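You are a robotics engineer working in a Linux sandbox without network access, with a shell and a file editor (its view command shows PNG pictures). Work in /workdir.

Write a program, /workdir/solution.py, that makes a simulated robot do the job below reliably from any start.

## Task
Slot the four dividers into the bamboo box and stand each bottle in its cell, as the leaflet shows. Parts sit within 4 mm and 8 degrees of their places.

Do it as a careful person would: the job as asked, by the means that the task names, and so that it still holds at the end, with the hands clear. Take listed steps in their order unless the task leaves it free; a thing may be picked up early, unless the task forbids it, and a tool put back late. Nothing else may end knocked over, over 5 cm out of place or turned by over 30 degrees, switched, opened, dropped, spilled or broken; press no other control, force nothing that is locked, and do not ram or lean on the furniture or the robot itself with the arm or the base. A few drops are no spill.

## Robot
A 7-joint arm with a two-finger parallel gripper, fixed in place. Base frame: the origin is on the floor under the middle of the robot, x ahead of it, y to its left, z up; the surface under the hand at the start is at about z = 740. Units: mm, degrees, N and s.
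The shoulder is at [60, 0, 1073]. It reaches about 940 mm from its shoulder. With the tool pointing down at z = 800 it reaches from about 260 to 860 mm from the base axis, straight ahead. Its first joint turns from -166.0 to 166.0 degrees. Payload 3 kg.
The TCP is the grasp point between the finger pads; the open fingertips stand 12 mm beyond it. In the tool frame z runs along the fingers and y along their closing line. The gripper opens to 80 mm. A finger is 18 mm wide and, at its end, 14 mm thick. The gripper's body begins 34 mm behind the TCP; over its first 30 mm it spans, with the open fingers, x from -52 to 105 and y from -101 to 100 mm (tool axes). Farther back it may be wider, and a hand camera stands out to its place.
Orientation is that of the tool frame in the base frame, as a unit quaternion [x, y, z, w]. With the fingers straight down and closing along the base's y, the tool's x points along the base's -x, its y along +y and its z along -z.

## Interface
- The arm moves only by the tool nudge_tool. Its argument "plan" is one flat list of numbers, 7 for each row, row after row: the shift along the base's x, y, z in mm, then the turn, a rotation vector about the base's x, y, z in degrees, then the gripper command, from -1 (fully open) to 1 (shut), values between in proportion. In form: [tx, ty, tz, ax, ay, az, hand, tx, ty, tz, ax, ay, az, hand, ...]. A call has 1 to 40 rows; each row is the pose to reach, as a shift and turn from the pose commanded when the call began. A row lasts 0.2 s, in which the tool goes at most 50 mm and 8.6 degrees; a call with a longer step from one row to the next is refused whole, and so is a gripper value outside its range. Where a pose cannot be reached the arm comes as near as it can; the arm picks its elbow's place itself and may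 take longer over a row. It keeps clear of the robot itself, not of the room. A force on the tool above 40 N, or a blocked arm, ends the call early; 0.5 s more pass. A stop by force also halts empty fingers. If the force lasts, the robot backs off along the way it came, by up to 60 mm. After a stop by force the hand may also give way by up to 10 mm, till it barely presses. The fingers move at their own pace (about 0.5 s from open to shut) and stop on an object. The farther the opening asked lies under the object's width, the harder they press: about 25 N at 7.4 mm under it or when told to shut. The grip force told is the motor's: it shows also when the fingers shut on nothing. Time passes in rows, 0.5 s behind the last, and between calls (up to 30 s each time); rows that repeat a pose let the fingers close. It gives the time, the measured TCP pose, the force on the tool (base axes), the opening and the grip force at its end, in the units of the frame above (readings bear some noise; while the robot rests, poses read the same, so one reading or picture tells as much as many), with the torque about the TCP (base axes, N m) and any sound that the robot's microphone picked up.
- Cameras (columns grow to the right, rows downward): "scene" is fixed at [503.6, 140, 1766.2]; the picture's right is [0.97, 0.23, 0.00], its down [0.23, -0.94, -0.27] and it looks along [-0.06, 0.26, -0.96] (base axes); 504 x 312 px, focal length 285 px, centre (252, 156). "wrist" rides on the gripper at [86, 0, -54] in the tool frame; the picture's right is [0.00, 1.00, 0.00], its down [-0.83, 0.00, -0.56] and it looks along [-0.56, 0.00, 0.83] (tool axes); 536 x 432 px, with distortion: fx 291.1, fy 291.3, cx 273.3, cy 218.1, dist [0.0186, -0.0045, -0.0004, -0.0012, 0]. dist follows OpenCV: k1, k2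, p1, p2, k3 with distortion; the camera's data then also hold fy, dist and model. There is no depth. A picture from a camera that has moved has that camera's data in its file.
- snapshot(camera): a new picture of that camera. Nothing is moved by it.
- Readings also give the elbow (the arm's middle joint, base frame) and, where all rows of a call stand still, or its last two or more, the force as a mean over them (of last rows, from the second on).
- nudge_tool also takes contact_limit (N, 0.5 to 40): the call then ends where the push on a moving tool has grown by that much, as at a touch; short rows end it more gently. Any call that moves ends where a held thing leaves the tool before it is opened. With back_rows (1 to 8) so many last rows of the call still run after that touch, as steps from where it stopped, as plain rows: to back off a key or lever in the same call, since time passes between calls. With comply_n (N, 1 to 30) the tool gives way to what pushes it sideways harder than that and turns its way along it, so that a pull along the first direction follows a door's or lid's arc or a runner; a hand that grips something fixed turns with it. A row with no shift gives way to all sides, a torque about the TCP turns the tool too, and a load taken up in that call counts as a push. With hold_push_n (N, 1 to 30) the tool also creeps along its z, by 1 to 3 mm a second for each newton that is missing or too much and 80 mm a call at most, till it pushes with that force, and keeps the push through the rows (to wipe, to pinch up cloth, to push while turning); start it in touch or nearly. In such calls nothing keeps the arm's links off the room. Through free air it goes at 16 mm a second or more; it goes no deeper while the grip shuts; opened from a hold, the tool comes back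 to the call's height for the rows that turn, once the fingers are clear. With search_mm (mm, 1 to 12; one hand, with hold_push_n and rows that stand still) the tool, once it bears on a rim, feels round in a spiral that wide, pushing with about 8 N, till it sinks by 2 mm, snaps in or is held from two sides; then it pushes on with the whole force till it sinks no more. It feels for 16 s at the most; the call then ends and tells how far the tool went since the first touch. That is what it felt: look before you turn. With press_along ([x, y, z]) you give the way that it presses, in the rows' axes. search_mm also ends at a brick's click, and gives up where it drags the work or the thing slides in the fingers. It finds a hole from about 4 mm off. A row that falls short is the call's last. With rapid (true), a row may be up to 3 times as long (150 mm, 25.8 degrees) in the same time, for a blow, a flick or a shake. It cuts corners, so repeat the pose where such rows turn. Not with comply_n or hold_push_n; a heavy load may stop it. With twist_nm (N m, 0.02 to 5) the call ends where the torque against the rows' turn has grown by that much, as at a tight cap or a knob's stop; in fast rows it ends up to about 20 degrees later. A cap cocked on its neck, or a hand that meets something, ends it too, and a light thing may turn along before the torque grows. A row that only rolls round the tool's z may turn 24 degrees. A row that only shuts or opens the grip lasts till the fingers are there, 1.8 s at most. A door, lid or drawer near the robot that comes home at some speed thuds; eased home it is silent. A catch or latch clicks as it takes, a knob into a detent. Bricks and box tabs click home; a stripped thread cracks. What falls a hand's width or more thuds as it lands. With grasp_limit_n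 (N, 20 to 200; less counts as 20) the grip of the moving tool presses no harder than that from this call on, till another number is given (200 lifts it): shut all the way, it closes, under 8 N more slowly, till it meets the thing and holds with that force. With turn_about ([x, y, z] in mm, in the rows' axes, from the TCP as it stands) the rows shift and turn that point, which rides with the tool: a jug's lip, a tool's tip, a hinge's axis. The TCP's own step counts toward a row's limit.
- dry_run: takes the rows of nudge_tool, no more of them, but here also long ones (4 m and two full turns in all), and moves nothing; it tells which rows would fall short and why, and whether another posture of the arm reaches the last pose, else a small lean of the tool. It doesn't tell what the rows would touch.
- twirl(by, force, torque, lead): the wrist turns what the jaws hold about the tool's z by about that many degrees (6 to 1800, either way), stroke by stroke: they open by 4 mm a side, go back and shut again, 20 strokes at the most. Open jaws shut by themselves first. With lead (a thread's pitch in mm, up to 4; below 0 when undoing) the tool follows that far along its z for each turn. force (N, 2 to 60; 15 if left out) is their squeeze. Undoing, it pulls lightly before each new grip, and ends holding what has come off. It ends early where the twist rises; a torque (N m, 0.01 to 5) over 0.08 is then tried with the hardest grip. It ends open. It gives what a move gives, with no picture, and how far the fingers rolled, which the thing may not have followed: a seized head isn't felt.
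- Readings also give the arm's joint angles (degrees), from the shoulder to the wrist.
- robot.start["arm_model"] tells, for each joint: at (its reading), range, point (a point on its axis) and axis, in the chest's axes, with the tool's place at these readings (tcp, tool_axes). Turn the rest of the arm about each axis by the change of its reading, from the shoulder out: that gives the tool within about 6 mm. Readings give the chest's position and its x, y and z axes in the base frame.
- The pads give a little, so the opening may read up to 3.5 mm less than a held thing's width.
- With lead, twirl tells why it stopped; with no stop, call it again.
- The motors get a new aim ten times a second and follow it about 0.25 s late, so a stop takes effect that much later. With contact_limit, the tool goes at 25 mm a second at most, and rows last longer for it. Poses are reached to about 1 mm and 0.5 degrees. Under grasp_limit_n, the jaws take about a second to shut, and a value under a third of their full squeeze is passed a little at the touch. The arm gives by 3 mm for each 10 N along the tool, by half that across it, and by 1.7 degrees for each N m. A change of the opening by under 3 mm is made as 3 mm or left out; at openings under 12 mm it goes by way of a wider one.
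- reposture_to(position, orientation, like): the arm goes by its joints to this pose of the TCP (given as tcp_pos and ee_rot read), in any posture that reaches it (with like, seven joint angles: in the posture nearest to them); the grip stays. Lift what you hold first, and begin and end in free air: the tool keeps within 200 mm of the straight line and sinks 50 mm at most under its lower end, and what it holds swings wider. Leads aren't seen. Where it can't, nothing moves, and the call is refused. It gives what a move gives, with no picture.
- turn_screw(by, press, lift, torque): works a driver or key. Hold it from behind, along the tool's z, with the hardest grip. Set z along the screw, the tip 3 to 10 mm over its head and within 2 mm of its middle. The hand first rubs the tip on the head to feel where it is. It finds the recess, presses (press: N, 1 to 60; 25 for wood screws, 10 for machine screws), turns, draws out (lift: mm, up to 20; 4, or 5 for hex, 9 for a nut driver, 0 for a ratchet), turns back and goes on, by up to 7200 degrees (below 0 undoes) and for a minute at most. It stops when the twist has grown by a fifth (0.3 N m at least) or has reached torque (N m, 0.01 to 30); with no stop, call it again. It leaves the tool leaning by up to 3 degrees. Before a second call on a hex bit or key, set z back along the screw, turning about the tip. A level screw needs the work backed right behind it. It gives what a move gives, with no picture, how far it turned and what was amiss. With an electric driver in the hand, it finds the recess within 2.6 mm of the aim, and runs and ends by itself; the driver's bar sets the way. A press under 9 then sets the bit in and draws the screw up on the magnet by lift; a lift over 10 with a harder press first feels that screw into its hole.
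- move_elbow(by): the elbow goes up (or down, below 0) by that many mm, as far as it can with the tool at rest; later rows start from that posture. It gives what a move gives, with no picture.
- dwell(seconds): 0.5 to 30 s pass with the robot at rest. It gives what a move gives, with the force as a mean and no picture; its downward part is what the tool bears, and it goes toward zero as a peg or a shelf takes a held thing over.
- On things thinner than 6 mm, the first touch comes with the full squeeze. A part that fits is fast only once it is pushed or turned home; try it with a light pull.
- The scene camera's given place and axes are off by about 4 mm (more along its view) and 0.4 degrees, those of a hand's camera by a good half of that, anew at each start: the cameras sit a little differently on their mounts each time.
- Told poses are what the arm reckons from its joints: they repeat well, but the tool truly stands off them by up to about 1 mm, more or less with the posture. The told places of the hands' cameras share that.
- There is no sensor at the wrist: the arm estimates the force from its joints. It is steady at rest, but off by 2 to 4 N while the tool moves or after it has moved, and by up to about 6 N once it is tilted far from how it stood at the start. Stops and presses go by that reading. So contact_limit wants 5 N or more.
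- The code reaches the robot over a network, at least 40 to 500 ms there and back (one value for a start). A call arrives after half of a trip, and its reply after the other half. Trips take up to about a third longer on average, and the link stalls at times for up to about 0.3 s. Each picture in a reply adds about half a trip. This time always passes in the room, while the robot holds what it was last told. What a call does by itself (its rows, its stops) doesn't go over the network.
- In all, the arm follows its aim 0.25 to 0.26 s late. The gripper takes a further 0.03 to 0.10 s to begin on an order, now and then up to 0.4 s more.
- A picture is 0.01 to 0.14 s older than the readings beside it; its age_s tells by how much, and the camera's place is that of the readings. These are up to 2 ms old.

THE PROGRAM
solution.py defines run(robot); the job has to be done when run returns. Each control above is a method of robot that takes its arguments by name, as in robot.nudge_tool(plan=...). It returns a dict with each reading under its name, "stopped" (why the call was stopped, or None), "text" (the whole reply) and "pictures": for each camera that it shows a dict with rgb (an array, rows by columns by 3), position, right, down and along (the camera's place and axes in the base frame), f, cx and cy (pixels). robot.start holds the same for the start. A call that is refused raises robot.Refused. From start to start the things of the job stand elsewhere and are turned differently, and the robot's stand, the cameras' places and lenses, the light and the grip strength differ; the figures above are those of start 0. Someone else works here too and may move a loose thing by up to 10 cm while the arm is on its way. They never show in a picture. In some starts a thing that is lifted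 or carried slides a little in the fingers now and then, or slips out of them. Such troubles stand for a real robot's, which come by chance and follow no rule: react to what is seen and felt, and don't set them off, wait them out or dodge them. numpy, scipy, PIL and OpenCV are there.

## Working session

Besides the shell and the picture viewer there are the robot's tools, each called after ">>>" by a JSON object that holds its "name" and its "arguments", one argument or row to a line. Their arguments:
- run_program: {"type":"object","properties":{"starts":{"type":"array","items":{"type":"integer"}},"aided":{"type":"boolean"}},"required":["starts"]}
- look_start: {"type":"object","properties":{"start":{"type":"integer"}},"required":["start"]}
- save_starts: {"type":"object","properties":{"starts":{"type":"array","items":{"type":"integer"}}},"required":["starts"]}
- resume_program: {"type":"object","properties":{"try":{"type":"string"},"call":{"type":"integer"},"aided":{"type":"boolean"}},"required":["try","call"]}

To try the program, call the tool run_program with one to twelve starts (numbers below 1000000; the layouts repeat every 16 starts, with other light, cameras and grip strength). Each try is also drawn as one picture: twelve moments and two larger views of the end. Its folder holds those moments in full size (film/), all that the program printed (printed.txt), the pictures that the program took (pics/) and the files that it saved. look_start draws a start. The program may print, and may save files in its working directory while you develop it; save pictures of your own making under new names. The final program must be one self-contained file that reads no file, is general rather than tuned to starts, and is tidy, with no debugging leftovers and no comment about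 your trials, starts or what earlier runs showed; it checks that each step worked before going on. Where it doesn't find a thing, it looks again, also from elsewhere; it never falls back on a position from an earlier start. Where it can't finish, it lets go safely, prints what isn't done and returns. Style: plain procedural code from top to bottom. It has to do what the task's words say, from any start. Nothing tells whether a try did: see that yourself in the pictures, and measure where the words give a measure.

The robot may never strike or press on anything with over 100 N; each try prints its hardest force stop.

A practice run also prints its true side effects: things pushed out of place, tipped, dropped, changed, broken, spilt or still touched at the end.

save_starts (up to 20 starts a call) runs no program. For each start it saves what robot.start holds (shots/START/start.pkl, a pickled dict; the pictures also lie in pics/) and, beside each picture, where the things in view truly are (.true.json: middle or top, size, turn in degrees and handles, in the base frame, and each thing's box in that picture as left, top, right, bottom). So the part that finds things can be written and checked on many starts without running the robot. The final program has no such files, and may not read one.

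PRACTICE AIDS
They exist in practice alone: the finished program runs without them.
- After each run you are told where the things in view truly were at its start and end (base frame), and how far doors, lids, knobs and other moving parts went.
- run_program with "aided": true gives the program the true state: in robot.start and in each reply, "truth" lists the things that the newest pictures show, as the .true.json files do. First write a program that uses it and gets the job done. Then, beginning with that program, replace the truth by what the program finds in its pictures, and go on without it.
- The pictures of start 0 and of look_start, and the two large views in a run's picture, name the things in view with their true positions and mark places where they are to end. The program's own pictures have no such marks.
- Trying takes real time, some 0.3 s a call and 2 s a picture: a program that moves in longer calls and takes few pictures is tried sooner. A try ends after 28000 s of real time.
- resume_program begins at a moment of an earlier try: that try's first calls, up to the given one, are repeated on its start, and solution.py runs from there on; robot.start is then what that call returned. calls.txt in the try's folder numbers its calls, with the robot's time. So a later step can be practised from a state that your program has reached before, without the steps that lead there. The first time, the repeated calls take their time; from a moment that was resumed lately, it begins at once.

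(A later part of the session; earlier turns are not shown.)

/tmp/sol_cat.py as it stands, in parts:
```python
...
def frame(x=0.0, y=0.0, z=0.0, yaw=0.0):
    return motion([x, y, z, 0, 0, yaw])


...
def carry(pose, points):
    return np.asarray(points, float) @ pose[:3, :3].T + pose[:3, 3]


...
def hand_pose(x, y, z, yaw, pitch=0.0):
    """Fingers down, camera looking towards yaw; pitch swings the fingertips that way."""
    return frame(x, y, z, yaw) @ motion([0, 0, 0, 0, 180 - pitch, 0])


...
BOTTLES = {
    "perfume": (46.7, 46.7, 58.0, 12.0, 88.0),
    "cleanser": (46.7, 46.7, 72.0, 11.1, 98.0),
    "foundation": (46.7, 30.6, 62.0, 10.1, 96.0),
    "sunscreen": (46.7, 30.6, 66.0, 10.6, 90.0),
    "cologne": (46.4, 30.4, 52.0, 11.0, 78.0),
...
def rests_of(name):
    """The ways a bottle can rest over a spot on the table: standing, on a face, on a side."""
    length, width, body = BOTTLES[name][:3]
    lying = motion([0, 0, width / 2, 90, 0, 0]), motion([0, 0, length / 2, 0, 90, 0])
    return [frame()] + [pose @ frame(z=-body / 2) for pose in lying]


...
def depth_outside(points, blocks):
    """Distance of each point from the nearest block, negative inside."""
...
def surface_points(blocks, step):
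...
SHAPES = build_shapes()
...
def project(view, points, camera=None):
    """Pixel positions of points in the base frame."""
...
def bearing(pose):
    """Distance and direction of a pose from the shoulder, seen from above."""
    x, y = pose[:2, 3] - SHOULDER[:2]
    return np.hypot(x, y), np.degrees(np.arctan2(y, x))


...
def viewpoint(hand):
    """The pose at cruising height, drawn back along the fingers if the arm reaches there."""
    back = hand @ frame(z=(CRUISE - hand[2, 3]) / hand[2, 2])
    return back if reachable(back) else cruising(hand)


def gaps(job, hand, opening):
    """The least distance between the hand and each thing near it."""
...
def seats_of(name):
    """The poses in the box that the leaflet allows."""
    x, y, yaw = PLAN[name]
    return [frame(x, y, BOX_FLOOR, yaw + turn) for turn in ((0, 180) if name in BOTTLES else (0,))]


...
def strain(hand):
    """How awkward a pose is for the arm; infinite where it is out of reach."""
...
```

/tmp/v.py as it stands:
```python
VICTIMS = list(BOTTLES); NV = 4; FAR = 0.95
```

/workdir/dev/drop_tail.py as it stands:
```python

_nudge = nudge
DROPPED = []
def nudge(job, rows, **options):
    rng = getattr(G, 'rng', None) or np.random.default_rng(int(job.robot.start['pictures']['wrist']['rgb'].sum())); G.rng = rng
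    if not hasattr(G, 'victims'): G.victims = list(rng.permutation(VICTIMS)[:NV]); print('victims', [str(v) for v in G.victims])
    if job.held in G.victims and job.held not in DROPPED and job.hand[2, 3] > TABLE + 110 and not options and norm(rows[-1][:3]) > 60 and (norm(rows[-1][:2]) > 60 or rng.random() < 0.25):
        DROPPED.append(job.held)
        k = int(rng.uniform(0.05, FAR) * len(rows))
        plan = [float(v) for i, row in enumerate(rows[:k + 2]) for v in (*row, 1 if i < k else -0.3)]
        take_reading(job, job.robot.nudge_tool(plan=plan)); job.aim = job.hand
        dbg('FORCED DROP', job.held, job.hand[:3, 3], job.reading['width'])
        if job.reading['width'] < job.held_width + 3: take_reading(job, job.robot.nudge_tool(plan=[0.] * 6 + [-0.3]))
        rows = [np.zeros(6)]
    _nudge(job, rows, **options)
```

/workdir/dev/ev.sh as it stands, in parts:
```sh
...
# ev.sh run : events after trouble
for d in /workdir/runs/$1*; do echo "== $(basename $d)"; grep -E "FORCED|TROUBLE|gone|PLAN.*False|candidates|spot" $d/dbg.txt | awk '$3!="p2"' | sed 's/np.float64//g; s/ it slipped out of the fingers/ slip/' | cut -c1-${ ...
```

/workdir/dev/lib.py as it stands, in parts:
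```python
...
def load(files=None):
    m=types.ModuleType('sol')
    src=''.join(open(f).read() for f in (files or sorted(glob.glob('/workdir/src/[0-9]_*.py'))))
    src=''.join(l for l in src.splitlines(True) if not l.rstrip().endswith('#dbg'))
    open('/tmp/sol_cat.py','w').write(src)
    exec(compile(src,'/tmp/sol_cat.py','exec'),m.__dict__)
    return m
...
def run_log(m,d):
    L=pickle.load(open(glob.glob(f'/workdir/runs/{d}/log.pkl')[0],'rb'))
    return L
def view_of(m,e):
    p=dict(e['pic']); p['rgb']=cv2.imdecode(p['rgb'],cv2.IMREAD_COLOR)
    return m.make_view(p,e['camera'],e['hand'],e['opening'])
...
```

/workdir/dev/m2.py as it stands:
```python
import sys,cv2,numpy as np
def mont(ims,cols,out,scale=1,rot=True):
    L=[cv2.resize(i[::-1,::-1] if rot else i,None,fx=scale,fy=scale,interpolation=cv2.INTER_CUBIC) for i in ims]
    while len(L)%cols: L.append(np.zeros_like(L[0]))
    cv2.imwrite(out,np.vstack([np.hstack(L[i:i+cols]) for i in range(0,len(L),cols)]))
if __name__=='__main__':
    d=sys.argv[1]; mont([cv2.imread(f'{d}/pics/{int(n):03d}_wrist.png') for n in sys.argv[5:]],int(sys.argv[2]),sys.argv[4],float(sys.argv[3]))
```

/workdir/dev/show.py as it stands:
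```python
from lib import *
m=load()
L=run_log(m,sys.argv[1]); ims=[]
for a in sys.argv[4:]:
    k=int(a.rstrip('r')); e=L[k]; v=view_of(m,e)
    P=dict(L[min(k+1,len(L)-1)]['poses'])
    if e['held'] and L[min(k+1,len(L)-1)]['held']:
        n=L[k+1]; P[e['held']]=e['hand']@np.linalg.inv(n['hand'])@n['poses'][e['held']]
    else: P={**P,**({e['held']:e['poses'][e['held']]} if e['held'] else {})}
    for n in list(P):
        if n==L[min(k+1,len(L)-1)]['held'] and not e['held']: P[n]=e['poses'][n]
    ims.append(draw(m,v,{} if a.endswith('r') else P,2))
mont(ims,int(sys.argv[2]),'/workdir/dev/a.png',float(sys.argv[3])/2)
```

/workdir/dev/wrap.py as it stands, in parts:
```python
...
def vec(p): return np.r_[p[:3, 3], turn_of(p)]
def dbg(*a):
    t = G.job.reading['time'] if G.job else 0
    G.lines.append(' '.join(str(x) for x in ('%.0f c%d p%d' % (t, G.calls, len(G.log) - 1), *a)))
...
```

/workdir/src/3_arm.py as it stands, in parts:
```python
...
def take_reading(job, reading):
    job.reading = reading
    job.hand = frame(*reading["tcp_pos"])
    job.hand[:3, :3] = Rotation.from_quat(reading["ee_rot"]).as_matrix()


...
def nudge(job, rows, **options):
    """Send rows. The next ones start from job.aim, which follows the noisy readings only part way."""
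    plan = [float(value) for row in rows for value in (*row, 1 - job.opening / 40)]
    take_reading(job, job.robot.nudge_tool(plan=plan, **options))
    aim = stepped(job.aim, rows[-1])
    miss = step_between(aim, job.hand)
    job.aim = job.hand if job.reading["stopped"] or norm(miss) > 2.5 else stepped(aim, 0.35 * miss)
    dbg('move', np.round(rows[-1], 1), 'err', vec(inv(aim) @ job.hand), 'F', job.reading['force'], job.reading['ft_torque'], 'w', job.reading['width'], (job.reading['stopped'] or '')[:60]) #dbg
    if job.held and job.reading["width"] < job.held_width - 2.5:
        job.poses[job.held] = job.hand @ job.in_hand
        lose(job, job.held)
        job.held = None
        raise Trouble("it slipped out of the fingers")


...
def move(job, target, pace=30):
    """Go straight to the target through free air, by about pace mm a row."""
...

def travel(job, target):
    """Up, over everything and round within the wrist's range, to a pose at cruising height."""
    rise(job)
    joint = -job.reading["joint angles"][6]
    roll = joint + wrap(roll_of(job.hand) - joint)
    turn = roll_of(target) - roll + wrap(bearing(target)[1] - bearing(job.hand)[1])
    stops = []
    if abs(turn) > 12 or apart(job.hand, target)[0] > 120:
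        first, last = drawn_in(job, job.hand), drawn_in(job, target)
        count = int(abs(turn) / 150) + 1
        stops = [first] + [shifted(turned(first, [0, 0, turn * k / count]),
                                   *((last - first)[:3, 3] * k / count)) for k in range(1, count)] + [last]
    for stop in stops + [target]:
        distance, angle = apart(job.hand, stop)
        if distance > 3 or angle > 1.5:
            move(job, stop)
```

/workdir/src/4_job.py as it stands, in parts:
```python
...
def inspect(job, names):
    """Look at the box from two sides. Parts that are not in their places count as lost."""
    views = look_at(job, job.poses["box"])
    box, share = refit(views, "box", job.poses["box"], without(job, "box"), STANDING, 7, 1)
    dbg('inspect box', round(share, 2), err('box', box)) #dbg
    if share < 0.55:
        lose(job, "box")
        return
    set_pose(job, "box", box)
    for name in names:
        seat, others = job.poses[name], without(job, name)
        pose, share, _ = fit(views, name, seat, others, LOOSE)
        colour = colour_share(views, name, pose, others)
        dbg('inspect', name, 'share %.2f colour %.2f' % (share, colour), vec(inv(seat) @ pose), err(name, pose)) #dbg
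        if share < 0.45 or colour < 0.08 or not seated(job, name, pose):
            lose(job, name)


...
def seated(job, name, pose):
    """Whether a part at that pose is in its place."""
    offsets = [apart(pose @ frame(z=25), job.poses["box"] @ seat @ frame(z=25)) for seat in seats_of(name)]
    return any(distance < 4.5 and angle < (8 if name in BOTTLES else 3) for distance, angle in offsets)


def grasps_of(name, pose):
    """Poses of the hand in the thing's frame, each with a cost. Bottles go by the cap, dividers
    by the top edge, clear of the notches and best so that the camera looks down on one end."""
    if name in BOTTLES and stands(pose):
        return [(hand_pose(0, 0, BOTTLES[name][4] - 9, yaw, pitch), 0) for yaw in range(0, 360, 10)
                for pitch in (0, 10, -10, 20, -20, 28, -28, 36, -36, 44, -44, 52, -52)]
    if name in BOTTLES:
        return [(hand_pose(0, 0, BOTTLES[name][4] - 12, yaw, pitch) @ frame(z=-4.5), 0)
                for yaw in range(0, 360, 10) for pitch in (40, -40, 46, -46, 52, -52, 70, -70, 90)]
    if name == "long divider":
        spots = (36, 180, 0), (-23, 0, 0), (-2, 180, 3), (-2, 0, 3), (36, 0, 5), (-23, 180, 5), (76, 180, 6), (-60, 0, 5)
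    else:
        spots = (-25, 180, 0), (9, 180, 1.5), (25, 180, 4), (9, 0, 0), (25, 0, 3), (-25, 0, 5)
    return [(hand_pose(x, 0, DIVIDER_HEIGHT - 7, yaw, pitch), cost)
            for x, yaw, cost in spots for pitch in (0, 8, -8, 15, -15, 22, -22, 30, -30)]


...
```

```bash
cd /workdir && grep -E "^11[0-9][0-9] " runs/017_start26/dbg.txt | grep -E "pink|seat|box" | cut -c1-170 | head -20; grep -E "^8[2-5][0-9] " runs/017_start27/dbg.txt | cut -c1-150 | tail -14; cd dev; python3 crop.py 5 240 017_start26:112:pink 017_start26:113:pink 017_start26:114:pink 017_start26:115:pink 017_start30:106:red 2>&1 | tail -1; python3 show.py 017_start30 1 0.6 106r; cp a.png b.png; python3 show.py 017_start26 2 1.0 114 115; python3 -c "
import cv2,numpy as np
a=cv2.imread('a.png');b=cv2.imread('b.png');b=cv2.resize(b,None,fx=a.shape[0]/b.shape[0],fy=a.shape[0]/b.shape[0]);cv2.imwrite('a.png',np.hstack([a,b[:a.shape[0]]]))"
```

```text
1101 c480 p109 PLAN pink polish cost 8 True tilts [0, 0] [274. 634. 748.] [550.  36.   2.] [583.  41.  56.]
1101 c480 p109 grasp pink polish [ -0.   0. -71.   0.   0.   0.] -60 roll 47
1108 c483 p110 measure pink polish 0.6 TRUE d=[-1.7  1.6  0. ] yaw=-1.0 tilt=0/0.0
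1114 c485 p111 measure pink polish 0.58 TRUE d=[-1.7  1.7  0. ] yaw=-1.5 tilt=0/0.0
1130 c493 p112 held pink polish 0.86 change [ 0.28 -0.3   1.11  0.36  0.21 -0.3 ] TRUE d=[0.7 1.2 0.4] yaw=-0.9 tilt=0/0.3
1130 c493 p112 measure box 0.91 TRUE d=[-1.7 -0.2  0.1] yaw=-0.5 tilt=0/0.0
1135 c495 p113 held pink polish 0.76 change [-0.13  0.23  0.3   0.11  0.21 -0.34] TRUE d=[1.  1.3 1.7] yaw=-0.7 tilt=0/0.5
1135 c495 p113 measure box 0.91 TRUE d=[-1.9 -0.2  0.1] yaw=-0.5 tilt=0/0.0
1143 c499 p113 seat [ 0.02  0.21  1.36 -0.1   0.11 -0.16]
1159 c507 p115 inspect box 0.92 TRUE d=[-1.6 -1.   0.1] yaw=-0.4 tilt=0/0.0
1159 c507 p115 inspect pink polish share 0.91 colour 0.00 [ 1.48 -1.88  0.76  0.66 -0.15 -0.09] TRUE d=[  2.8  -1.1 -58.2] yaw=-0.5 tilt=0/0.7
1164 c511 p117 spot pink polish 0.57 TRUE d=[  2.7  -1.2 -58.9] yaw=4.2 tilt=0/0.0
1174 c515 p119 inspect box 0.87 TRUE d=[-1.7 -1.   0.1] yaw=-0.5 tilt=0/0.0
1174 c515 p119 inspect pink polish share 0.90 colour 0.00 [-0.44  0.19  1.29 -0.46  0.1  -0.47] TRUE d=[  3.3  -1.5 -57.7] yaw=3.7 tilt=0/0.5
1174 c515 p119 ===== pink polish
1180 c519 p121 spot pink polish 0.56 TRUE d=[  2.7  -1.  -58.9] yaw=4.6 tilt=0/0.0
1190 c523 p123 inspect box 0.82 TRUE d=[-1.6 -1.   0.1] yaw=-0.6 tilt=0/0.0
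1190 c523 p123 inspect pink polish share 0.90 colour 0.00 [-1.04  0.33  1.56 -0.52  0.23 -0.69] TRUE d=[  3.5  -1.6 -57.4] yaw=3.8 tilt=0/0.5
1190 c523 p123 ===== pink polish
1196 c527 p125 spot pink polish 0.59 TRUE d=[  2.9  -1.1 -58.9] yaw=4.5 tilt=0/0.0
838 c408 p97 move [ -3.1  -1.9 -96.9  -0.    0.1   1.1] err [ 0.26 -0.34  0.2  -0.08 -0.24  0.21] F [0.9, 2.0, 1.3] [-0.45, 0.19, 0.12] w 37.2 
838 c409 p98 measure pink polish 0.57 TRUE d=[-0.4 -1.   0. ] yaw=0.4 tilt=0/0.0
840 c410 p98 move [  0.2  -0.3 -13.9  -0.1  -0.   -0.1] err [-0.22  0.53 -0.2  -0.08 -0.08  0.08] F [0.1, 0.5, 4.1] [-0.24, 0.0, 0.19] w 37.2 
842 c411 p98 move [  0.2  -0.1 -28.1  -0.   -0.    0. ] err [-0.02  0.02  0.   -0.08 -0.08  0.08] F [0.4, -0.2, 3.4] [0.0, 0.09, 0.06] w 37.2 
843 c412 p98 move [0. 0. 0. 0. 0. 0.] err [ 0.09  0.01  0.   -0.05 -0.05  0.05] F [-0.1, -0.1, 3.7] [0.0, 0.05, 0.08] w 14.8 
843 c412 p98 shut 14.8 41.7 [-0.1, -0.1, 3.7]
844 c413 p98 move [ 0.  0. 35.  0.  0. -0.] err [-0.14  0.11 -0.1  -0.03 -0.03  0.03] F [0.9, -1.0, -0.1] [-0.06, 0.11, -0.05] w 14.8 
846 c414 p98 move [  0.   0. 104.   0.  -0.  -0.] err [ 0.5  -0.13 -0.8  -0.02 -0.18  0.02] F [-0.3, 0.6, 0.1] [-0.29, 0.16, -0.08] w 14.8 
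849 c415 p98 move [162.8  83.7  -0.3   0.   -0.1  66.5] err [-0.4  -0.57  0.   -0.02 -0.03 -0.09] F [-1.4, -1.0, 1.5] [-0.18, 0.0, 0.03] w 14.8 
850 c416 p98 move [15.3 12.7  0.  -0.1  0.  -0. ] err [-5.94 13.42  0.33  0.08  0.08  0.02] F [-1.1, -1.1, -0.1] [-0.03, 0.04, -0.05] w 14.8 
850 c416 p98 TROUBLE pink polish the arm did not get there (out of reach)
851 c417 p98 move [-7.6 -6.5  0.3  0.   0.   0. ] err [-0.58  0.31  0.1  -0.02 -0.11 -0.  ] F [0.9, 0.3, 0.2] [-0.18, 0.15, 0.07] w 14.8 
854 c418 p98 move [-159.1  -80.3    0.     0.     0.   -66.5] err [ 0.4   0.19 -0.1  -0.08 -0.16 -0.49] F [0.3, 0.8, 3.0] [-0.12, 0.11, -0.02] w 14.8 
854 c419 p99 held pink polish 0.8 change [ 0.25  0.15  0.19  0.04 -0.11  0.29] TRUE d=[-0.5 -1.3  0.6] yaw=0.1 tilt=0/0.3
KeyError: 'pink polish'
```

View /workdir/dev/a.png

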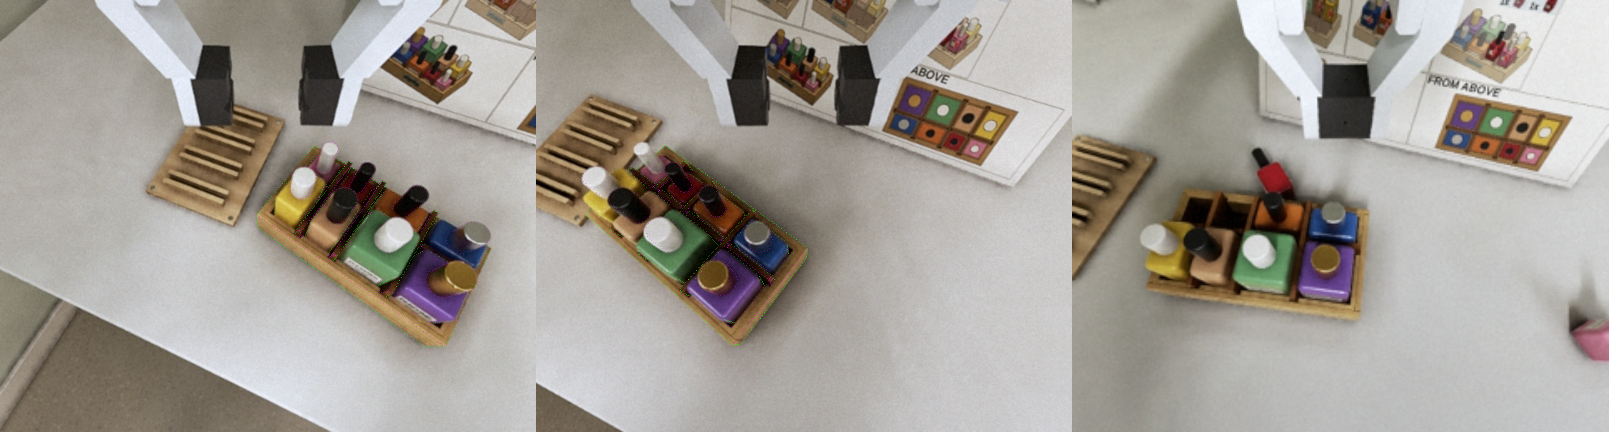

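```bash
cd /workdir && cat > solution.py <<'EOF'
import numpy as np
def run(robot):
    print(robot.start['text'][:700])
    r = robot.dry_run(plan=[15.3,12.7,0,0,0,0,1])
    print(r['text'][:600])
EOF
```

```text
(no output)
```

>>> {"name": "resume_program", "arguments": {
  "try": "017_start27",
  "call": 415
}}

```text
start 27: the program ran to its end; ended at 849 s after 1 calls; force stops 0; side effects: organizer pink is still touched; picture: runs/018_start27/film.png
truly, at the start (base frame, mm): bamboo box middle [561.0, 358.0, 759.0], turned 96.0 degrees; long divider middle [550.0, 590.0, 771.0], turned -90.0 degrees; short divider middle [510.0, 590.0, 771.0], turned -90.0 degrees; short divider middle [470.0, 590.0, 771.0], turned -90.0 degrees; short divider middle [430.0, 590.0, 771.0], turned -90.0 degrees; perfume bottle middle [351.0, 163.0, 784.0], turned 179.0 degrees; cleanser bottle middle [652.0, -160.0, 789.0], turned -86.0 degrees; foundation bottle middle [491.0, -100.0, 788.0], turned -108.0 degrees; sunscreen bottle middle [483.0, 122.0, 785.0], turned -143.0 degrees; cologne bottle middle [574.0, 177.0, 779.0], turned -155.0 degrees; hair oil bottle middle [390.0, 33.0, 782.0], turned 25.0 degrees; nail polish bottle middle [349.0, -46.0, 780.0], turned 104.0 degrees; nail polish bottle middle [404.0, 346.0, 780.0], turned 29.0 degrees
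truly, at the end (base frame, mm): bamboo box middle [561.0, 362.0, 759.0], turned 96.0 degrees; long divider middle [569.0, 362.0, 771.0], turned 96.0 degrees; short divider middle [566.0, 321.0, 771.0], turned -174.0 degrees; short divider middle [559.0, 377.0, 771.0], turned -174.0 degrees; short divider middle [555.0, 418.0, 771.0], turned -174.0 degrees; perfume bottle middle [549.0, 290.0, 792.0], turned 97.0 degrees; cleanser bottle middle [543.0, 347.0, 797.0], turned -84.0 degrees; foundation bottle middle [536.0, 396.0, 796.0], turned 7.0 degrees; sunscreen bottle middle [535.0, 436.0, 793.0], turned -174.0 degrees; cologne bottle middle [597.0, 296.0, 787.0], turned 97.0 degrees; hair oil bottle middle [591.0, 352.0, 790.0], turned -83.0 degrees; nail polish bottle middle [585.0, 401.0, 788.0], turned -85.0 degrees; nail polish bottle middle [565.0, 430.0, 919.0], turned 96.0 degrees; leaflet middle [798.0, 246.0, 873.0], turned -80.0 degrees
time: 849.2
tcp_pos: [566.5, 429.3, 950.2]
ee_rot: [0.978, -0.208, -0.001, 0.0]
force: [-1.4, -1.0, 1.5]
ft_torque: [-0.18, 0.0, 0.03]
width: 14.8
gripper_force: 41.1
joint angles: [163.5, -67.4, -97.7, 94.2, -67.6, 81.2, -81.5]
elbow: [367.1, -6.0, 1183.9]
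joints allow a turn about the tool's z of: [200.0, -130.0]
chest position: [-0.0, 0.1, 1073.1]
chest axes: [[1.0, 0.0, 0.0], [0.0, 1.0, 0.0], [0.0, 0.0, 1.0]]
would fall short: row 1 (row 1: joint 1 at its end (1 is at the shoulder); short by 15.0 mm and 0.0 degrees; another posture of the arm reaches the last pose)
```

```bash
cd /workdir/dev && cat > t24.py <<'EOF'
from lib import *
m=load(); rng=np.random.default_rng(0)
runs=[r.split('/')[-1] for r in sorted(glob.glob('../runs/012_*')+glob.glob('../runs/017_*'))]
S={}
for r in runs:
    L=run_log(m,r); S[r]=dict(L[6]['poses'])
def sets(name):
    l,w,b,c,H=m.BOTTLES[name]
    cap=lambda P,back=4.5,Y=range(0,360,10),z=H-12:[(m.hand_pose(0,0,z,y,p)@m.frame(z=-back),2*c) for y in Y for p in P]
    body=lambda P,z:[(m.hand_pose(0,0,z,y,p)@m.frame(z=-max((l if y%180==0 else w)/2-12,4.5)),w if y%180==0 else l) for y in range(0,360,90) for p in P]
    return {'base':cap((40,-40,46,-46,52,-52,70,-70,90)),'more':cap((60,-60,80,-80,100,-100,110,-110)),
            'bodymid':body((90,70,-70,110,-110,50,-50,130,-130),b/2),'bodyfoot':body((90,70,-70,110,-110,50,-50,130,-130),12)}
res=[]
t0=time.time()
while len(res)<150:
    P=dict(S[runs[rng.integers(len(runs))]]); k=rng.integers(8); name=list(m.BOTTLES)[k]
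    for n in m.DIVIDERS+list(m.BOTTLES)[:k]: P[n]=P['box']@m.seats_of(n)[0]
    a=P[name][:2,3]; b=(P['box']@m.seats_of(name)[0])[:2,3]
    xy=a+(b-a)*(0 if rng.random()<0.5 else rng.random())+rng.normal(0,55,2)
    pose=m.frame(*xy,740,rng.uniform(0,360))@m.rests_of(name)[1+(rng.random()<0.35)]
    del P[name]
    pts=m.carry(pose,m.surface_points(m.SHAPES[name],8))
    if min(m.depth_outside(m.carry(np.linalg.inv(p),pts),m.SHAPES[n]).min() for n,p in P.items())<0: continue
    for n in list(m.BOTTLES)[k+1:]: del P[n]
    job=m.SimpleNamespace(poses=P); row={}
    for key,G in sets(name).items():
        ok=False
        for g,th in sorted(G,key=lambda g:(pose@g[0])[2,2]):
            h=pose@g
            if m.strain(h)==np.inf or m.depth_outside(m.carry(g,m.HAND_POINTS),m.SHAPES[name]).min()<3: continue
            if all(min(m.gaps(job,p,min(th+22,80)).values())>2 for p in (h,h@m.frame(z=-40),h@m.frame(z=-80),m.viewpoint(h))): ok=True; break
        row[key]=ok
    row['r']=m.bearing(pose)[0]; res.append(row)
for keys in (['base'],['base','more'],['base','bodymid'],['bodymid'],['base','bodymid','bodyfoot'],['base','more','bodymid','bodyfoot']): print(keys,np.mean([any(r[k] for k in keys) for r in res]))
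print([round(r['r']) for r in res if not any(r[k] for k in ('base','more','bodymid','bodyfoot'))],time.time()-t0)
EOF
python3 t24.py
```

```text
Traceback (most recent call last):
  File "/workdir/dev/t24.py", line 17, in <module>
    for n in m.DIVIDERS+list(m.BOTTLES)[:k]: P[n]=P['box']@m.seats_of(n)[0]
                                                  ~^^^^^^^
KeyError: 'box'
```

```bash
cd /workdir && grep -H "calibrate" runs/01[257]*/dbg.txt | sed 's/np.float64//g' | awk '$3!="p5"' | cut -c1-200; for f in $(grep -H "calibrate" runs/01[257]*/dbg.txt | awk '$3!="p5"' | cut -d: -f1 | uniq); do grep -E "spot" $f | head -16 | cut -c1-120; done; cd dev; sed -i "s/S\[r\]=dict(L\[6\]\['poses'\])/S[r]=dict(next(e for e in L if 'long divider' in e['poses'])['poses'])/" t24.py; python3 t24.py
```

```text
runs/017_start30/dbg.txt:81 c25 p11 calibrate [(0.95), (0.85)] [0.95 0.95 0.96] [ 5.41  2.12 -0.62 -0.06 -0.21  0.1 ] TRUE d=[-0.  -1.1  0. ] yaw=-0.0 tilt=0/0.0
7 c6 p2 spot leaflet 0.48 
7 c6 p2 spot rack 0.34 
7 c6 p2 spot box 0.53 TRUE d=[-3.9  3.5 -0. ] yaw=-0.5 tilt=0/0.0
7 c6 p2 spot perfume 0.45 TRUE d=[4.3 1.2 0. ] yaw=-2.9 tilt=0/0.0
7 c6 p2 spot cleanser 0.63 TRUE d=[5.8 1.3 0. ] yaw=-0.3 tilt=0/0.0
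7 c6 p2 spot foundation 0.6 TRUE d=[-4.6  0.7  0. ] yaw=-1.4 tilt=0/0.0
7 c6 p2 spot sunscreen 0.64 TRUE d=[ 0.6  3.9 -0. ] yaw=-0.8 tilt=0/0.0
7 c6 p2 spot cologne 0.65 TRUE d=[ 2.6 -2.2 -0. ] yaw=1.7 tilt=0/0.0
7 c6 p2 spot hair oil 0.65 TRUE d=[-2.4  2.  -0. ] yaw=-0.1 tilt=0/0.0
7 c6 p2 spot red polish 0.39 TRUE d=[ 5.4 -0.6  0. ] yaw=-2.9 tilt=0/0.0
7 c6 p2 spot pink polish 0.65 TRUE d=[ 1.3  4.4 -0. ] yaw=-0.6 tilt=0/0.0
53 c19 p8 spot leaflet 0.5 
53 c19 p8 spot rack 0.38 
53 c19 p8 spot box 0.56 TRUE d=[-3.2  2.  -0. ] yaw=-0.3 tilt=0/0.0
53 c19 p8 spot perfume 0.44 TRUE d=[ 4.3 -0.5 -0. ] yaw=-0.2 tilt=0/0.0
53 c19 p8 spot cleanser 0.6 TRUE d=[5.  1.1 0. ] yaw=-1.2 tilt=0/0.0
['base'] 0.8666666666666667
['base', 'more'] 0.9
['base', 'bodymid'] 0.9266666666666666
['bodymid'] 0.84
['base', 'bodymid', 'bodyfoot'] 0.9333333333333333
['base', 'more', 'bodymid', 'bodyfoot'] 0.94
[793, 797, 734, 431, 899, 523, 775, 856, 759] 13.34220027923584
```

```bash
cd /workdir && grep calibrate runs/017_start30/dbg.txt | cut -c1-200 | head -1; python3 - <<'EOF'
p='src/4_job.py'; s=open(p).read()
s=s.replace('''        return [(hand_pose(0, 0, BOTTLES[name][4] - 9, yaw, pitch), 0) for yaw in range(0, 360, 10)
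                for pitch in (0, 10, -10, 20, -20, 28, -28, 36, -36, 44, -44, 52, -52)]''','''        return [(hand_pose(0, 0, BOTTLES[name][4] - 9, yaw, pitch), 0)
                for yaw in range(0, 360, 10) for pitch in (0, *both_ways(10, 20, 28, 36, 44, 52))]''')
s=s.replace("for pitch in (40, -40, 46, -46, 52, -52, 70, -70, 90)]","for pitch in both_ways(40, 46, 52, 65, 78, 90, 100)]")
s=s.replace("for pitch in (0, 8, -8, 15, -15, 22, -22, 30, -30)]","for pitch in (0, *both_ways(8, 15, 22, 30))]")
s=s.replace('''def grasps_of(''','''def both_ways(*angles):
    return [sign * angle for angle in angles for sign in (1, -1)]


def grasps_of(''')
s=s.replace("if share < 0.45 or colour < 0.08 or not seated(job, name, pose):","if share < (0.45 if colour > 0.08 else 0.7) or not seated(job, name, pose):")
open(p,'w').write(s)
p='src/3_arm.py'; s=open(p).read()
s=s.replace('''        if distance > 3 or angle > 1.5:
            move(job, stop)
''','''        if distance > 3 or angle > 1.5:
            move(job, stop)
            mind_elbow(job)
''')
s=s.replace('''def travel(job''','''def mind_elbow(job):
    """Raise the elbow if it has wandered sideways, where the shoulder would run out of turn."""
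    lift, twist = np.radians(job.reading["joint angles"][1:3])
    if abs(np.sin(lift) * np.sin(twist)) > 0.2:
        dbg('ELBOW', job.reading["joint angles"], job.reading["elbow"]) #dbg
        take_reading(job, job.robot.move_elbow(by=200))
        dbg('ELBOW after', job.reading["joint angles"], job.reading["elbow"], vec(inv(job.aim) @ job.hand), job.reading['width']) #dbg


def travel(job''')
s=s.replace("job.reading['force'], job.reading['ft_torque'], 'w'","job.reading['force'], np.round(job.reading['joint angles']).astype(int), 'w'")
open(p,'w').write(s)
EOF
echo "VICTIMS = DIVIDERS; NV = 1; FAR = 0.9" > /tmp/v.py && sed -i 's/rng.random() < 0.25/rng.random() < 0.4/' dev/drop_tail.py && python3 dev/build.py dev/drop_tail.py /tmp/v.py
```

```text
38 c12 p5 calibrate [np.float64(0.78), np.float64(0.73)] [0.46 0.95 0.69] [ 1.57  0.87 -1.95 -0.3  -0.05  0.26] TRUE d=[-2.6 -2.3 -0. ] yaw=-0.2 tilt=0/0.0
1443 lines
```

>>> {"name": "run_program", "arguments": {
  "starts": [16,17,18,19,20,21,22,23],
  "aided": true
}}

```text
start 16: the program ran to its end; ended at 187 s after 91 calls; force stops 0; side effects: none; picture: runs/019_start16/film.png
truly, at the start (base frame, mm): bamboo box middle [356.0, 438.0, 759.0], turned -39.0 degrees; long divider middle [290.0, 700.0, 771.0], turned -45.0 degrees; short divider middle [262.0, 672.0, 771.0], turned -45.0 degrees; short divider middle [233.0, 643.0, 771.0], turned -45.0 degrees; short divider middle [205.0, 615.0, 771.0], turned -45.0 degrees; perfume bottle middle [507.0, 611.0, 784.0], turned -62.0 degrees; cleanser bottle middle [536.0, 439.0, 789.0], turned 85.0 degrees; foundation bottle middle [800.0, 297.0, 788.0], turned 88.0 degrees; sunscreen bottle middle [609.0, 370.0, 785.0], turned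 18.0 degrees; cologne bottle middle [573.0, 183.0, 779.0], turned -44.0 degrees; hair oil bottle middle [610.0, 492.0, 782.0], turned 50.0 degrees; nail polish bottle middle [707.0, 440.0, 780.0], turned 155.0 degrees; nail polish bottle middle [344.0, 300.0, 780.0], turned -128.0 degrees
truly, at the end (base frame, mm): bamboo box middle [357.0, 437.0, 759.0], turned -39.0 degrees; long divider middle [352.0, 432.0, 771.0], turned -39.0 degrees; short divider middle [390.0, 561.0, 742.0], turned 127.0 degrees; short divider middle [233.0, 643.0, 771.0], turned -45.0 degrees; short divider middle [205.0, 615.0, 771.0], turned -45.0 degrees; perfume bottle middle [507.0, 611.0, 784.0], turned -62.0 degrees; cleanser bottle middle [536.0, 439.0, 789.0], turned 85.0 degrees; foundation bottle middle [800.0, 297.0, 788.0], turned 88.0 degrees; sunscreen bottle middle [609.0, 370.0, 785.0], turned 18.0 degrees; cologne bottle middle [573.0, 183.0, 779.0], turned -44.0 degrees; hair oil bottle middle [610.0, 492.0, 782.0], turned 50.0 degrees; nail polish bottle middle [707.0, 440.0, 780.0], turned 155.0 degrees; nail polish bottle middle [344.0, 300.0, 780.0], turned -128.0 degrees
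victims ['short divider 1']
short divider 1: it slipped out of the fingers
Stopped: cannot find: short divider 1
Not done: short divider 1, short divider 2, short divider 3, perfume, cleanser, foundation, sunscreen, cologne, hair oil, red polish, pink polish
cpu 33, time 187, calls 91, pictures 28

start 17: the program ran to its end; ended at 177 s after 86 calls; force stops 0; side effects: none; picture: runs/019_start17/film.png
truly, at the start (base frame, mm): bamboo box middle [476.0, 409.0, 759.0], turned 35.0 degrees; long divider middle [360.0, 700.0, 771.0], turned -45.0 degrees; short divider middle [332.0, 672.0, 771.0], turned -45.0 degrees; short divider middle [304.0, 644.0, 771.0], turned -45.0 degrees; short divider middle [276.0, 615.0, 771.0], turned -45.0 degrees; perfume bottle middle [704.0, 266.0, 784.0], turned -114.0 degrees; cleanser bottle middle [563.0, 273.0, 789.0], turned 34.0 degrees; foundation bottle middle [736.0, 199.0, 788.0], turned 27.0 degrees; sunscreen bottle middle [457.0, 572.0, 785.0], turned -1.0 degrees; cologne bottle middle [637.0, 462.0, 779.0], turned 141.0 degrees; hair oil bottle middle [770.0, 63.0, 782.0], turned 16.0 degrees; nail polish bottle middle [363.0, 551.0, 780.0], turned -80.0 degrees; nail polish bottle middle [805.0, 414.0, 780.0], turned -110.0 degrees
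truly, at the end (base frame, mm): bamboo box middle [478.0, 410.0, 759.0], turned 35.0 degrees; long divider middle [482.0, 403.0, 771.0], turned 35.0 degrees; short divider middle [355.0, 495.0, 763.0], turned -135.0 degrees; short divider middle [304.0, 644.0, 771.0], turned -45.0 degrees; short divider middle [276.0, 615.0, 771.0], turned -45.0 degrees; perfume bottle middle [704.0, 266.0, 784.0], turned -114.0 degrees; cleanser bottle middle [563.0, 273.0, 789.0], turned 34.0 degrees; foundation bottle middle [736.0, 199.0, 788.0], turned 27.0 degrees; sunscreen bottle middle [457.0, 572.0, 785.0], turned -1.0 degrees; cologne bottle middle [637.0, 462.0, 779.0], turned 141.0 degrees; hair oil bottle middle [770.0, 63.0, 782.0], turned 16.0 degrees; nail polish bottle middle [363.0, 551.0, 780.0], turned -80.0 degrees; nail polish bottle middle [805.0, 414.0, 780.0], turned -110.0 degrees
victims ['short divider 1']
short divider 1: it slipped out of the fingers
Stopped: cannot find: short divider 1
Not done: short divider 1, short divider 2, short divider 3, perfume, cleanser, foundation, sunscreen, cologne, hair oil, red polish, pink polish
cpu 34, time 177, calls 86, pictures 28

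start 18: the program ran to its end; ended at 114 s after 53 calls; force stops 0; side effects: none; picture: runs/019_start18/film.png
truly, at the start (base frame, mm): bamboo box middle [408.0, 557.0, 759.0], turned 131.0 degrees; long divider middle [219.0, 700.0, 771.0], turned -45.0 degrees; short divider middle [191.0, 672.0, 771.0], turned -45.0 degrees; short divider middle [163.0, 643.0, 771.0], turned -45.0 degrees; short divider middle [134.0, 615.0, 771.0], turned -45.0 degrees; perfume bottle middle [390.0, 408.0, 784.0], turned -18.0 degrees; cleanser bottle middle [777.0, 368.0, 789.0], turned -27.0 degrees; foundation bottle middle [564.0, 127.0, 788.0], turned -136.0 degrees; sunscreen bottle middle [424.0, 328.0, 785.0], turned 98.0 degrees; cologne bottle middle [482.0, 279.0, 779.0], turned -76.0 degrees; hair oil bottle middle [654.0, 384.0, 782.0], turned -87.0 degrees; nail polish bottle middle [324.0, 316.0, 780.0], turned -24.0 degrees; nail polish bottle middle [458.0, 169.0, 780.0], turned 159.0 degrees
truly, at the end (base frame, mm): bamboo box middle [408.0, 557.0, 759.0], turned 131.0 degrees; long divider middle [213.0, 749.0, 752.0], turned -37.0 degrees; short divider middle [189.0, 670.0, 771.0], turned -45.0 degrees; short divider middle [163.0, 643.0, 771.0], turned -45.0 degrees; short divider middle [134.0, 615.0, 771.0], turned -45.0 degrees; perfume bottle middle [390.0, 408.0, 784.0], turned -18.0 degrees; cleanser bottle middle [777.0, 368.0, 789.0], turned -27.0 degrees; foundation bottle middle [564.0, 127.0, 788.0], turned -136.0 degrees; sunscreen bottle middle [424.0, 328.0, 785.0], turned 98.0 degrees; cologne bottle middle [482.0, 279.0, 779.0], turned -76.0 degrees; hair oil bottle middle [654.0, 384.0, 782.0],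 turned -87.0 degrees; nail polish bottle middle [324.0, 316.0, 780.0], turned -24.0 degrees; nail polish bottle middle [458.0, 169.0, 780.0], turned 159.0 degrees
victims ['long divider']
long divider: it slipped out of the fingers
Stopped: cannot find: long divider
Not done: long divider, short divider 1, short divider 2, short divider 3, perfume, cleanser, foundation, sunscreen, cologne, hair oil, red polish, pink polish
cpu 31, time 114, calls 53, pictures 21

start 19: the program ran to its end; ended at 214 s after 88 calls; force stops 0; side effects: none; picture: runs/019_start19/film.png
truly, at the start (base frame, mm): bamboo box middle [299.0, 470.0, 759.0], turned 108.0 degrees; long divider middle [184.0, 735.0, 771.0], turned -45.0 degrees; short divider middle [156.0, 707.0, 771.0], turned -45.0 degrees; short divider middle [127.0, 679.0, 771.0], turned -45.0 degrees; short divider middle [99.0, 651.0, 771.0], turned -45.0 degrees; perfume bottle middle [601.0, 445.0, 784.0], turned -146.0 degrees; cleanser bottle middle [486.0, 154.0, 789.0], turned -134.0 degrees; foundation bottle middle [676.0, 376.0, 788.0], turned 155.0 degrees; sunscreen bottle middle [398.0, 309.0, 785.0], turned 45.0 degrees; cologne bottle middle [604.0, 283.0, 779.0], turned -125.0 degrees; hair oil bottle middle [465.0, 244.0, 782.0], turned -19.0 degrees; nail polish bottle middle [505.0, 510.0, 780.0], turned 8.0 degrees; nail polish bottle middle [332.0, 254.0, 780.0], turned -137.0 degrees; leaflet middle [550.0, 713.0, 873.0], turned -44.0 degrees
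truly, at the end (base frame, mm): bamboo box middle [299.0, 473.0, 759.0], turned 108.0 degrees; long divider middle [306.0, 475.0, 771.0], turned 108.0 degrees; short divider middle [312.0, 434.0, 771.0], turned -162.0 degrees; short divider middle [224.0, 642.0, 747.0], turned 112.0 degrees; short divider middle [99.0, 651.0, 771.0], turned -45.0 degrees; perfume bottle middle [601.0, 445.0, 784.0], turned -146.0 degrees; cleanser bottle middle [486.0, 154.0, 789.0], turned -134.0 degrees; foundation bottle middle [676.0, 376.0, 788.0], turned 155.0 degrees; sunscreen bottle middle [398.0, 309.0, 785.0], turned 45.0 degrees; cologne bottle middle [604.0, 283.0, 779.0], turned -125.0 degrees; hair oil bottle middle [465.0, 244.0, 782.0], turned -19.0 degrees; nail polish bottle middle [505.0, 510.0, 780.0], turned 8.0 degrees; nail polish bottle middle [332.0, 254.0, 780.0], turned -137.0 degrees
victims ['short divider 2']
short divider 2: it slipped out of the fingers
Stopped: no grasp serves for the short divider 2
Not done: short divider 2, short divider 3, perfume, cleanser, foundation, sunscreen, cologne, hair oil, red polish, pink polish
cpu 30, time 213, calls 88, pictures 24

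start 20: the program ran to its end; ended at 223 s after 110 calls; force stops 0; side effects: none; picture: runs/019_start20/film.png
truly, at the start (base frame, mm): bamboo box middle [411.0, 551.0, 759.0], turned -82.0 degrees; long divider middle [254.0, 735.0, 771.0], turned -45.0 degrees; short divider middle [226.0, 707.0, 771.0], turned -45.0 degrees; short divider middle [198.0, 679.0, 771.0], turned -45.0 degrees; short divider middle [170.0, 651.0, 771.0], turned -45.0 degrees; perfume bottle middle [593.0, 388.0, 784.0], turned 84.0 degrees; cleanser bottle middle [503.0, 265.0, 789.0], turned -101.0 degrees; foundation bottle middle [779.0, 446.0, 788.0], turned 140.0 degrees; sunscreen bottle middle [361.0, 296.0, 785.0], turned 82.0 degrees; cologne bottle middle [591.0, 482.0, 779.0], turned 138.0 degrees; hair oil bottle middle [702.0, 297.0, 782.0], turned 125.0 degrees; nail polish bottle middle [659.0, 447.0, 780.0], turned -2.0 degrees; nail polish bottle middle [619.0, 90.0, 780.0], turned 103.0 degrees
truly, at the end (base frame, mm): bamboo box middle [412.0, 549.0, 759.0], turned -82.0 degrees; long divider middle [404.0, 549.0, 771.0], turned -82.0 degrees; short divider middle [406.0, 590.0, 771.0], turned 8.0 degrees; short divider middle [266.0, 716.0, 762.0], turned -45.0 degrees; short divider middle [170.0, 651.0, 771.0], turned -45.0 degrees; perfume bottle middle [593.0, 388.0, 784.0], turned 84.0 degrees; cleanser bottle middle [503.0, 265.0, 789.0], turned -101.0 degrees; foundation bottle middle [779.0, 446.0, 788.0], turned 140.0 degrees; sunscreen bottle middle [361.0, 296.0, 785.0], turned 82.0 degrees; cologne bottle middle [591.0, 482.0, 779.0], turned 138.0 degrees; hair oil bottle middle [702.0, 297.0, 782.0], turned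 125.0 degrees; nail polish bottle middle [659.0, 447.0, 780.0], turned -2.0 degrees; nail polish bottle middle [619.0, 90.0, 780.0], turned 103.0 degrees
victims ['short divider 2']
short divider 2: it slipped out of the fingers
Stopped: cannot find: short divider 2
Not done: short divider 2, short divider 3, perfume, cleanser, foundation, sunscreen, cologne, hair oil, red polish, pink polish
cpu 34, time 223, calls 110, pictures 35

start 21: the program ran to its end; ended at 203 s after 107 calls; force stops 0; side effects: none; picture: runs/019_start21/film.png
truly, at the start (base frame, mm): bamboo box middle [442.0, 483.0, 759.0], turned -119.0 degrees; long divider middle [254.0, 735.0, 771.0], turned -45.0 degrees; short divider middle [226.0, 707.0, 771.0], turned -45.0 degrees; short divider middle [198.0, 679.0, 771.0], turned -45.0 degrees; short divider middle [170.0, 651.0, 771.0], turned -45.0 degrees; perfume bottle middle [720.0, 381.0, 784.0], turned 174.0 degrees; cleanser bottle middle [515.0, 296.0, 789.0], turned -107.0 degrees; foundation bottle middle [661.0, 512.0, 788.0], turned 87.0 degrees; sunscreen bottle middle [282.0, 384.0, 785.0], turned 124.0 degrees; cologne bottle middle [625.0, 266.0, 779.0], turned 18.0 degrees; hair oil bottle middle [774.0, 239.0, 782.0], turned -140.0 degrees; nail polish bottle middle [654.0, 331.0, 780.0], turned 131.0 degrees; nail polish bottle middle [656.0, 191.0, 780.0], turned -121.0 degrees
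truly, at the end (base frame, mm): bamboo box middle [441.0, 482.0, 759.0], turned -118.0 degrees; long divider middle [434.0, 486.0, 771.0], turned -118.0 degrees; short divider middle [461.0, 519.0, 771.0], turned -28.0 degrees; short divider middle [197.0, 669.0, 783.0], turned -45.0 degrees; short divider middle [170.0, 651.0, 771.0], turned -45.0 degrees; perfume bottle middle [720.0, 381.0, 784.0], turned 174.0 degrees; cleanser bottle middle [515.0, 296.0, 789.0], turned -107.0 degrees; foundation bottle middle [661.0, 512.0, 788.0], turned 87.0 degrees; sunscreen bottle middle [282.0, 384.0, 785.0], turned 124.0 degrees; cologne bottle middle [625.0, 266.0, 779.0], turned 18.0 degrees; hair oil bottle middle [774.0, 239.0, 782.0], turned -140.0 degrees; nail polish bottle middle [654.0, 331.0, 780.0], turned 131.0 degrees; nail polish bottle middle [656.0, 191.0, 780.0], turned -121.0 degrees; leaflet middle [541.0, 783.0, 873.0], turned -42.0 degrees
victims ['short divider 2']
long divider: it slipped out of the fingers
short divider 2: it slipped out of the fingers
Stopped: no grasp serves for the short divider 2
Not done: short divider 2, short divider 3, perfume, cleanser, foundation, sunscreen, cologne, hair oil, red polish, pink polish
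cpu 32, time 202, calls 107, pictures 28

start 22: the program ran to its end; ended at 122 s after 54 calls; force stops 0; side effects: none; picture: runs/019_start22/film.png
truly, at the start (base frame, mm): bamboo box middle [435.0, 541.0, 759.0], turned 65.0 degrees; long divider middle [290.0, 700.0, 771.0], turned -45.0 degrees; short divider middle [261.0, 672.0, 771.0], turned -45.0 degrees; short divider middle [233.0, 644.0, 771.0], turned -45.0 degrees; short divider middle [205.0, 615.0, 771.0], turned -45.0 degrees; perfume bottle middle [620.0, 326.0, 784.0], turned -148.0 degrees; cleanser bottle middle [408.0, 330.0, 789.0], turned -85.0 degrees; foundation bottle middle [536.0, 270.0, 788.0], turned 130.0 degrees; sunscreen bottle middle [768.0, 318.0, 785.0], turned 154.0 degrees; cologne bottle middle [600.0, 247.0, 779.0], turned -148.0 degrees; hair oil bottle middle [779.0, 110.0, 782.0], turned 130.0 degrees; nail polish bottle middle [292.0, 426.0, 780.0], turned -175.0 degrees; nail polish bottle middle [546.0, 427.0, 780.0], turned 93.0 degrees
truly, at the end (base frame, mm): bamboo box middle [435.0, 541.0, 759.0], turned 65.0 degrees; long divider middle [337.0, 626.0, 747.0], turned 39.0 degrees; short divider middle [261.0, 672.0, 771.0], turned -45.0 degrees; short divider middle [233.0, 648.0, 771.0], turned -45.0 degrees; short divider middle [205.0, 615.0, 771.0], turned -46.0 degrees; perfume bottle middle [620.0, 326.0, 784.0], turned -148.0 degrees; cleanser bottle middle [408.0, 330.0, 789.0], turned -85.0 degrees; foundation bottle middle [536.0, 270.0, 788.0], turned 130.0 degrees; sunscreen bottle middle [768.0, 318.0, 785.0], turned 154.0 degrees; cologne bottle middle [600.0, 247.0, 779.0], turned -148.0 degrees; hair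 oil bottle middle [779.0, 110.0, 782.0], turned 130.0 degrees; nail polish bottle middle [292.0, 426.0, 780.0], turned -175.0 degrees; nail polish bottle middle [546.0, 427.0, 780.0], turned 93.0 degrees
victims ['long divider']
long divider: it slipped out of the fingers
Stopped: cannot find: long divider
Not done: long divider, short divider 1, short divider 2, short divider 3, perfume, cleanser, foundation, sunscreen, cologne, hair oil, red polish, pink polish
cpu 32, time 122, calls 54, pictures 21

start 23: the program ran to its end; ended at 148 s after 65 calls; force stops 0; side effects: none; picture: runs/019_start23/film.png
truly, at the start (base frame, mm): bamboo box middle [272.0, 547.0, 759.0], turned -67.0 degrees; long divider middle [184.0, 806.0, 771.0], turned -45.0 degrees; short divider middle [155.0, 778.0, 771.0], turned -45.0 degrees; short divider middle [127.0, 750.0, 771.0], turned -45.0 degrees; short divider middle [99.0, 721.0, 771.0], turned -45.0 degrees; perfume bottle middle [743.0, 523.0, 784.0], turned -161.0 degrees; cleanser bottle middle [542.0, 497.0, 789.0], turned 34.0 degrees; foundation bottle middle [629.0, 407.0, 788.0], turned 79.0 degrees; sunscreen bottle middle [394.0, 287.0, 785.0], turned -47.0 degrees; cologne bottle middle [491.0, 329.0, 779.0], turned 16.0 degrees; hair oil bottle middle [396.0, 401.0, 782.0], turned -53.0 degrees; nail polish bottle middle [438.0, 576.0, 780.0], turned -78.0 degrees; nail polish bottle middle [493.0, 420.0, 780.0], turned 45.0 degrees
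truly, at the end (base frame, mm): bamboo box middle [273.0, 545.0, 759.0], turned -67.0 degrees; long divider middle [266.0, 542.0, 771.0], turned -67.0 degrees; short divider middle [149.0, 745.0, 771.0], turned -45.0 degrees; short divider middle [127.0, 750.0, 771.0], turned -45.0 degrees; short divider middle [99.0, 721.0, 771.0], turned -45.0 degrees; perfume bottle middle [743.0, 523.0, 784.0], turned -161.0 degrees; cleanser bottle middle [542.0, 497.0, 789.0], turned 34.0 degrees; foundation bottle middle [629.0, 407.0, 788.0], turned 79.0 degrees; sunscreen bottle middle [394.0, 287.0, 785.0], turned -47.0 degrees; cologne bottle middle [491.0, 329.0, 779.0], turned 16.0 degrees; hair oil bottle middle [396.0, 401.0, 782.0], turned -53.0 degrees; nail polish bottle middle [438.0, 576.0, 780.0], turned -78.0 degrees; nail polish bottle middle [493.0, 420.0, 780.0], turned 45.0 degrees
victims ['short divider 1']
short divider 1: it slipped out of the fingers
Stopped: no grasp serves for the short divider 1
Not done: short divider 1, short divider 2, short divider 3, perfume, cleanser, foundation, sunscreen, cologne, hair oil, red polish, pink polish
cpu 31, time 148, calls 65, pictures 20
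```

```bash
cd /workdir/dev && cat > drops.py <<'EOF'
from lib import *
import re
m=load(); ims=[]; CASES=[]
for d in sorted(glob.glob(f'../runs/{sys.argv[1]}*')):
    r=d.split('/')[-1]; L=run_log(m,r)
    for l in open(d+'/dbg.txt'):
        if 'FORCED' in l:
            k=int(l.split()[2][1:])+1; name=l.split('DROP ')[1].split(' [')[0]
            if k+1>=len(L): continue
            T=[t for t in L[k+1]['truth'].values() if ('divider' in t['name'])==('divider' in name) and t['tilt']] or [L[k+1]['truth'][name]]
            print(r,k,name,l.split('[')[1].split(']')[0],[(t['centre'],t['tilt']) for t in T])
            v=view_of(m,L[k+1]); c=m.project(v,np.array([T[0]['centre']],float))[0]; h=85; S=300; s=S/2/h
            ims.append(cv2.warpAffine(np.clip(v['rgb']*200,0,255).astype(np.uint8)[...,::-1],np.array([[s,0,S/2-s*c[0]],[0,s,S/2-s*c[1]]]),(S,S),flags=cv2.INTER_CUBIC))
mont(ims,4,'a.png',1,False)
EOF
python3 drops.py 019; grep -h ELBOW ../runs/019*/dbg.txt | cut -c1-180 | head -6
```

```text
019_start16 15 short divider 1 302.1 472.9 949.8 [([390.0, 561.0, 742.0], 90)]
019_start17 15 short divider 1 379.2 510.  949.7 [([304.0, 644.0, 771.0], 0)]
019_start18 8 long divider 261.7 655.1 950.4 [([213.0, 749.0, 752.0], 62), ([189.0, 670.0, 771.0], 12)]
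019_start19 22 short divider 2 254.7 556.5 950.  [([224.0, 642.0, 747.0], 92)]
019_start20 22 short divider 2 224.4 652.8 950.5 [([266.0, 716.0, 762.0], 90)]
019_start21 26 short divider 2 198.9 668.4 950.4 [([197.0, 669.0, 783.0], 1)]
019_start22 8 long divider 397.2 600.  949.3 [([337.0, 626.0, 747.0], 82), ([233.0, 648.0, 771.0], 12)]
019_start23 15 short divider 1 150.2 692.2 950.5 [([155.0, 778.0, 771.0], 0)]
3 c1 p-1 ELBOW [53.8, -30.0, -34.0, 133.3, -15.4, 78.9, 14.4] [39.1, -107.0, 1380.9]
5 c2 p-1 ELBOW after [15.3, -24.4, -1.3, 133.8, -0.5, 76.6, 0.5] [7.0, -17.1, 1395.3] [ 0.07  0.41 -0.36  0.03 -0.11 -0.01] 79.9
10 c6 p1 ELBOW [46.9, -27.8, 26.5, 133.7, 11.5, 77.6, -10.7] [-22.8, -34.9, 1387.0]
11 c7 p1 ELBOW after [60.3, -25.5, 15.1, 133.9, 6.2, 76.7, -5.7] [10.1, -44.9, 1393.1] [-0.18 -0.26  0.22  0.02 -0.14  0.15] 79.9
52 c15 p5 ELBOW [51.0, 34.4, 22.3, 90.2, -14.6, 58.5, -57.0] [187.1, 206.8, 1291.0]
53 c16 p5 ELBOW after [51.0, 34.3, 22.3, 90.2, -14.6, 58.5, -57.1] [187.1, 206.8, 1291.0] [-0.03 -0.05  0.09  0.01  0.12 -0.2 ] 79.9
```

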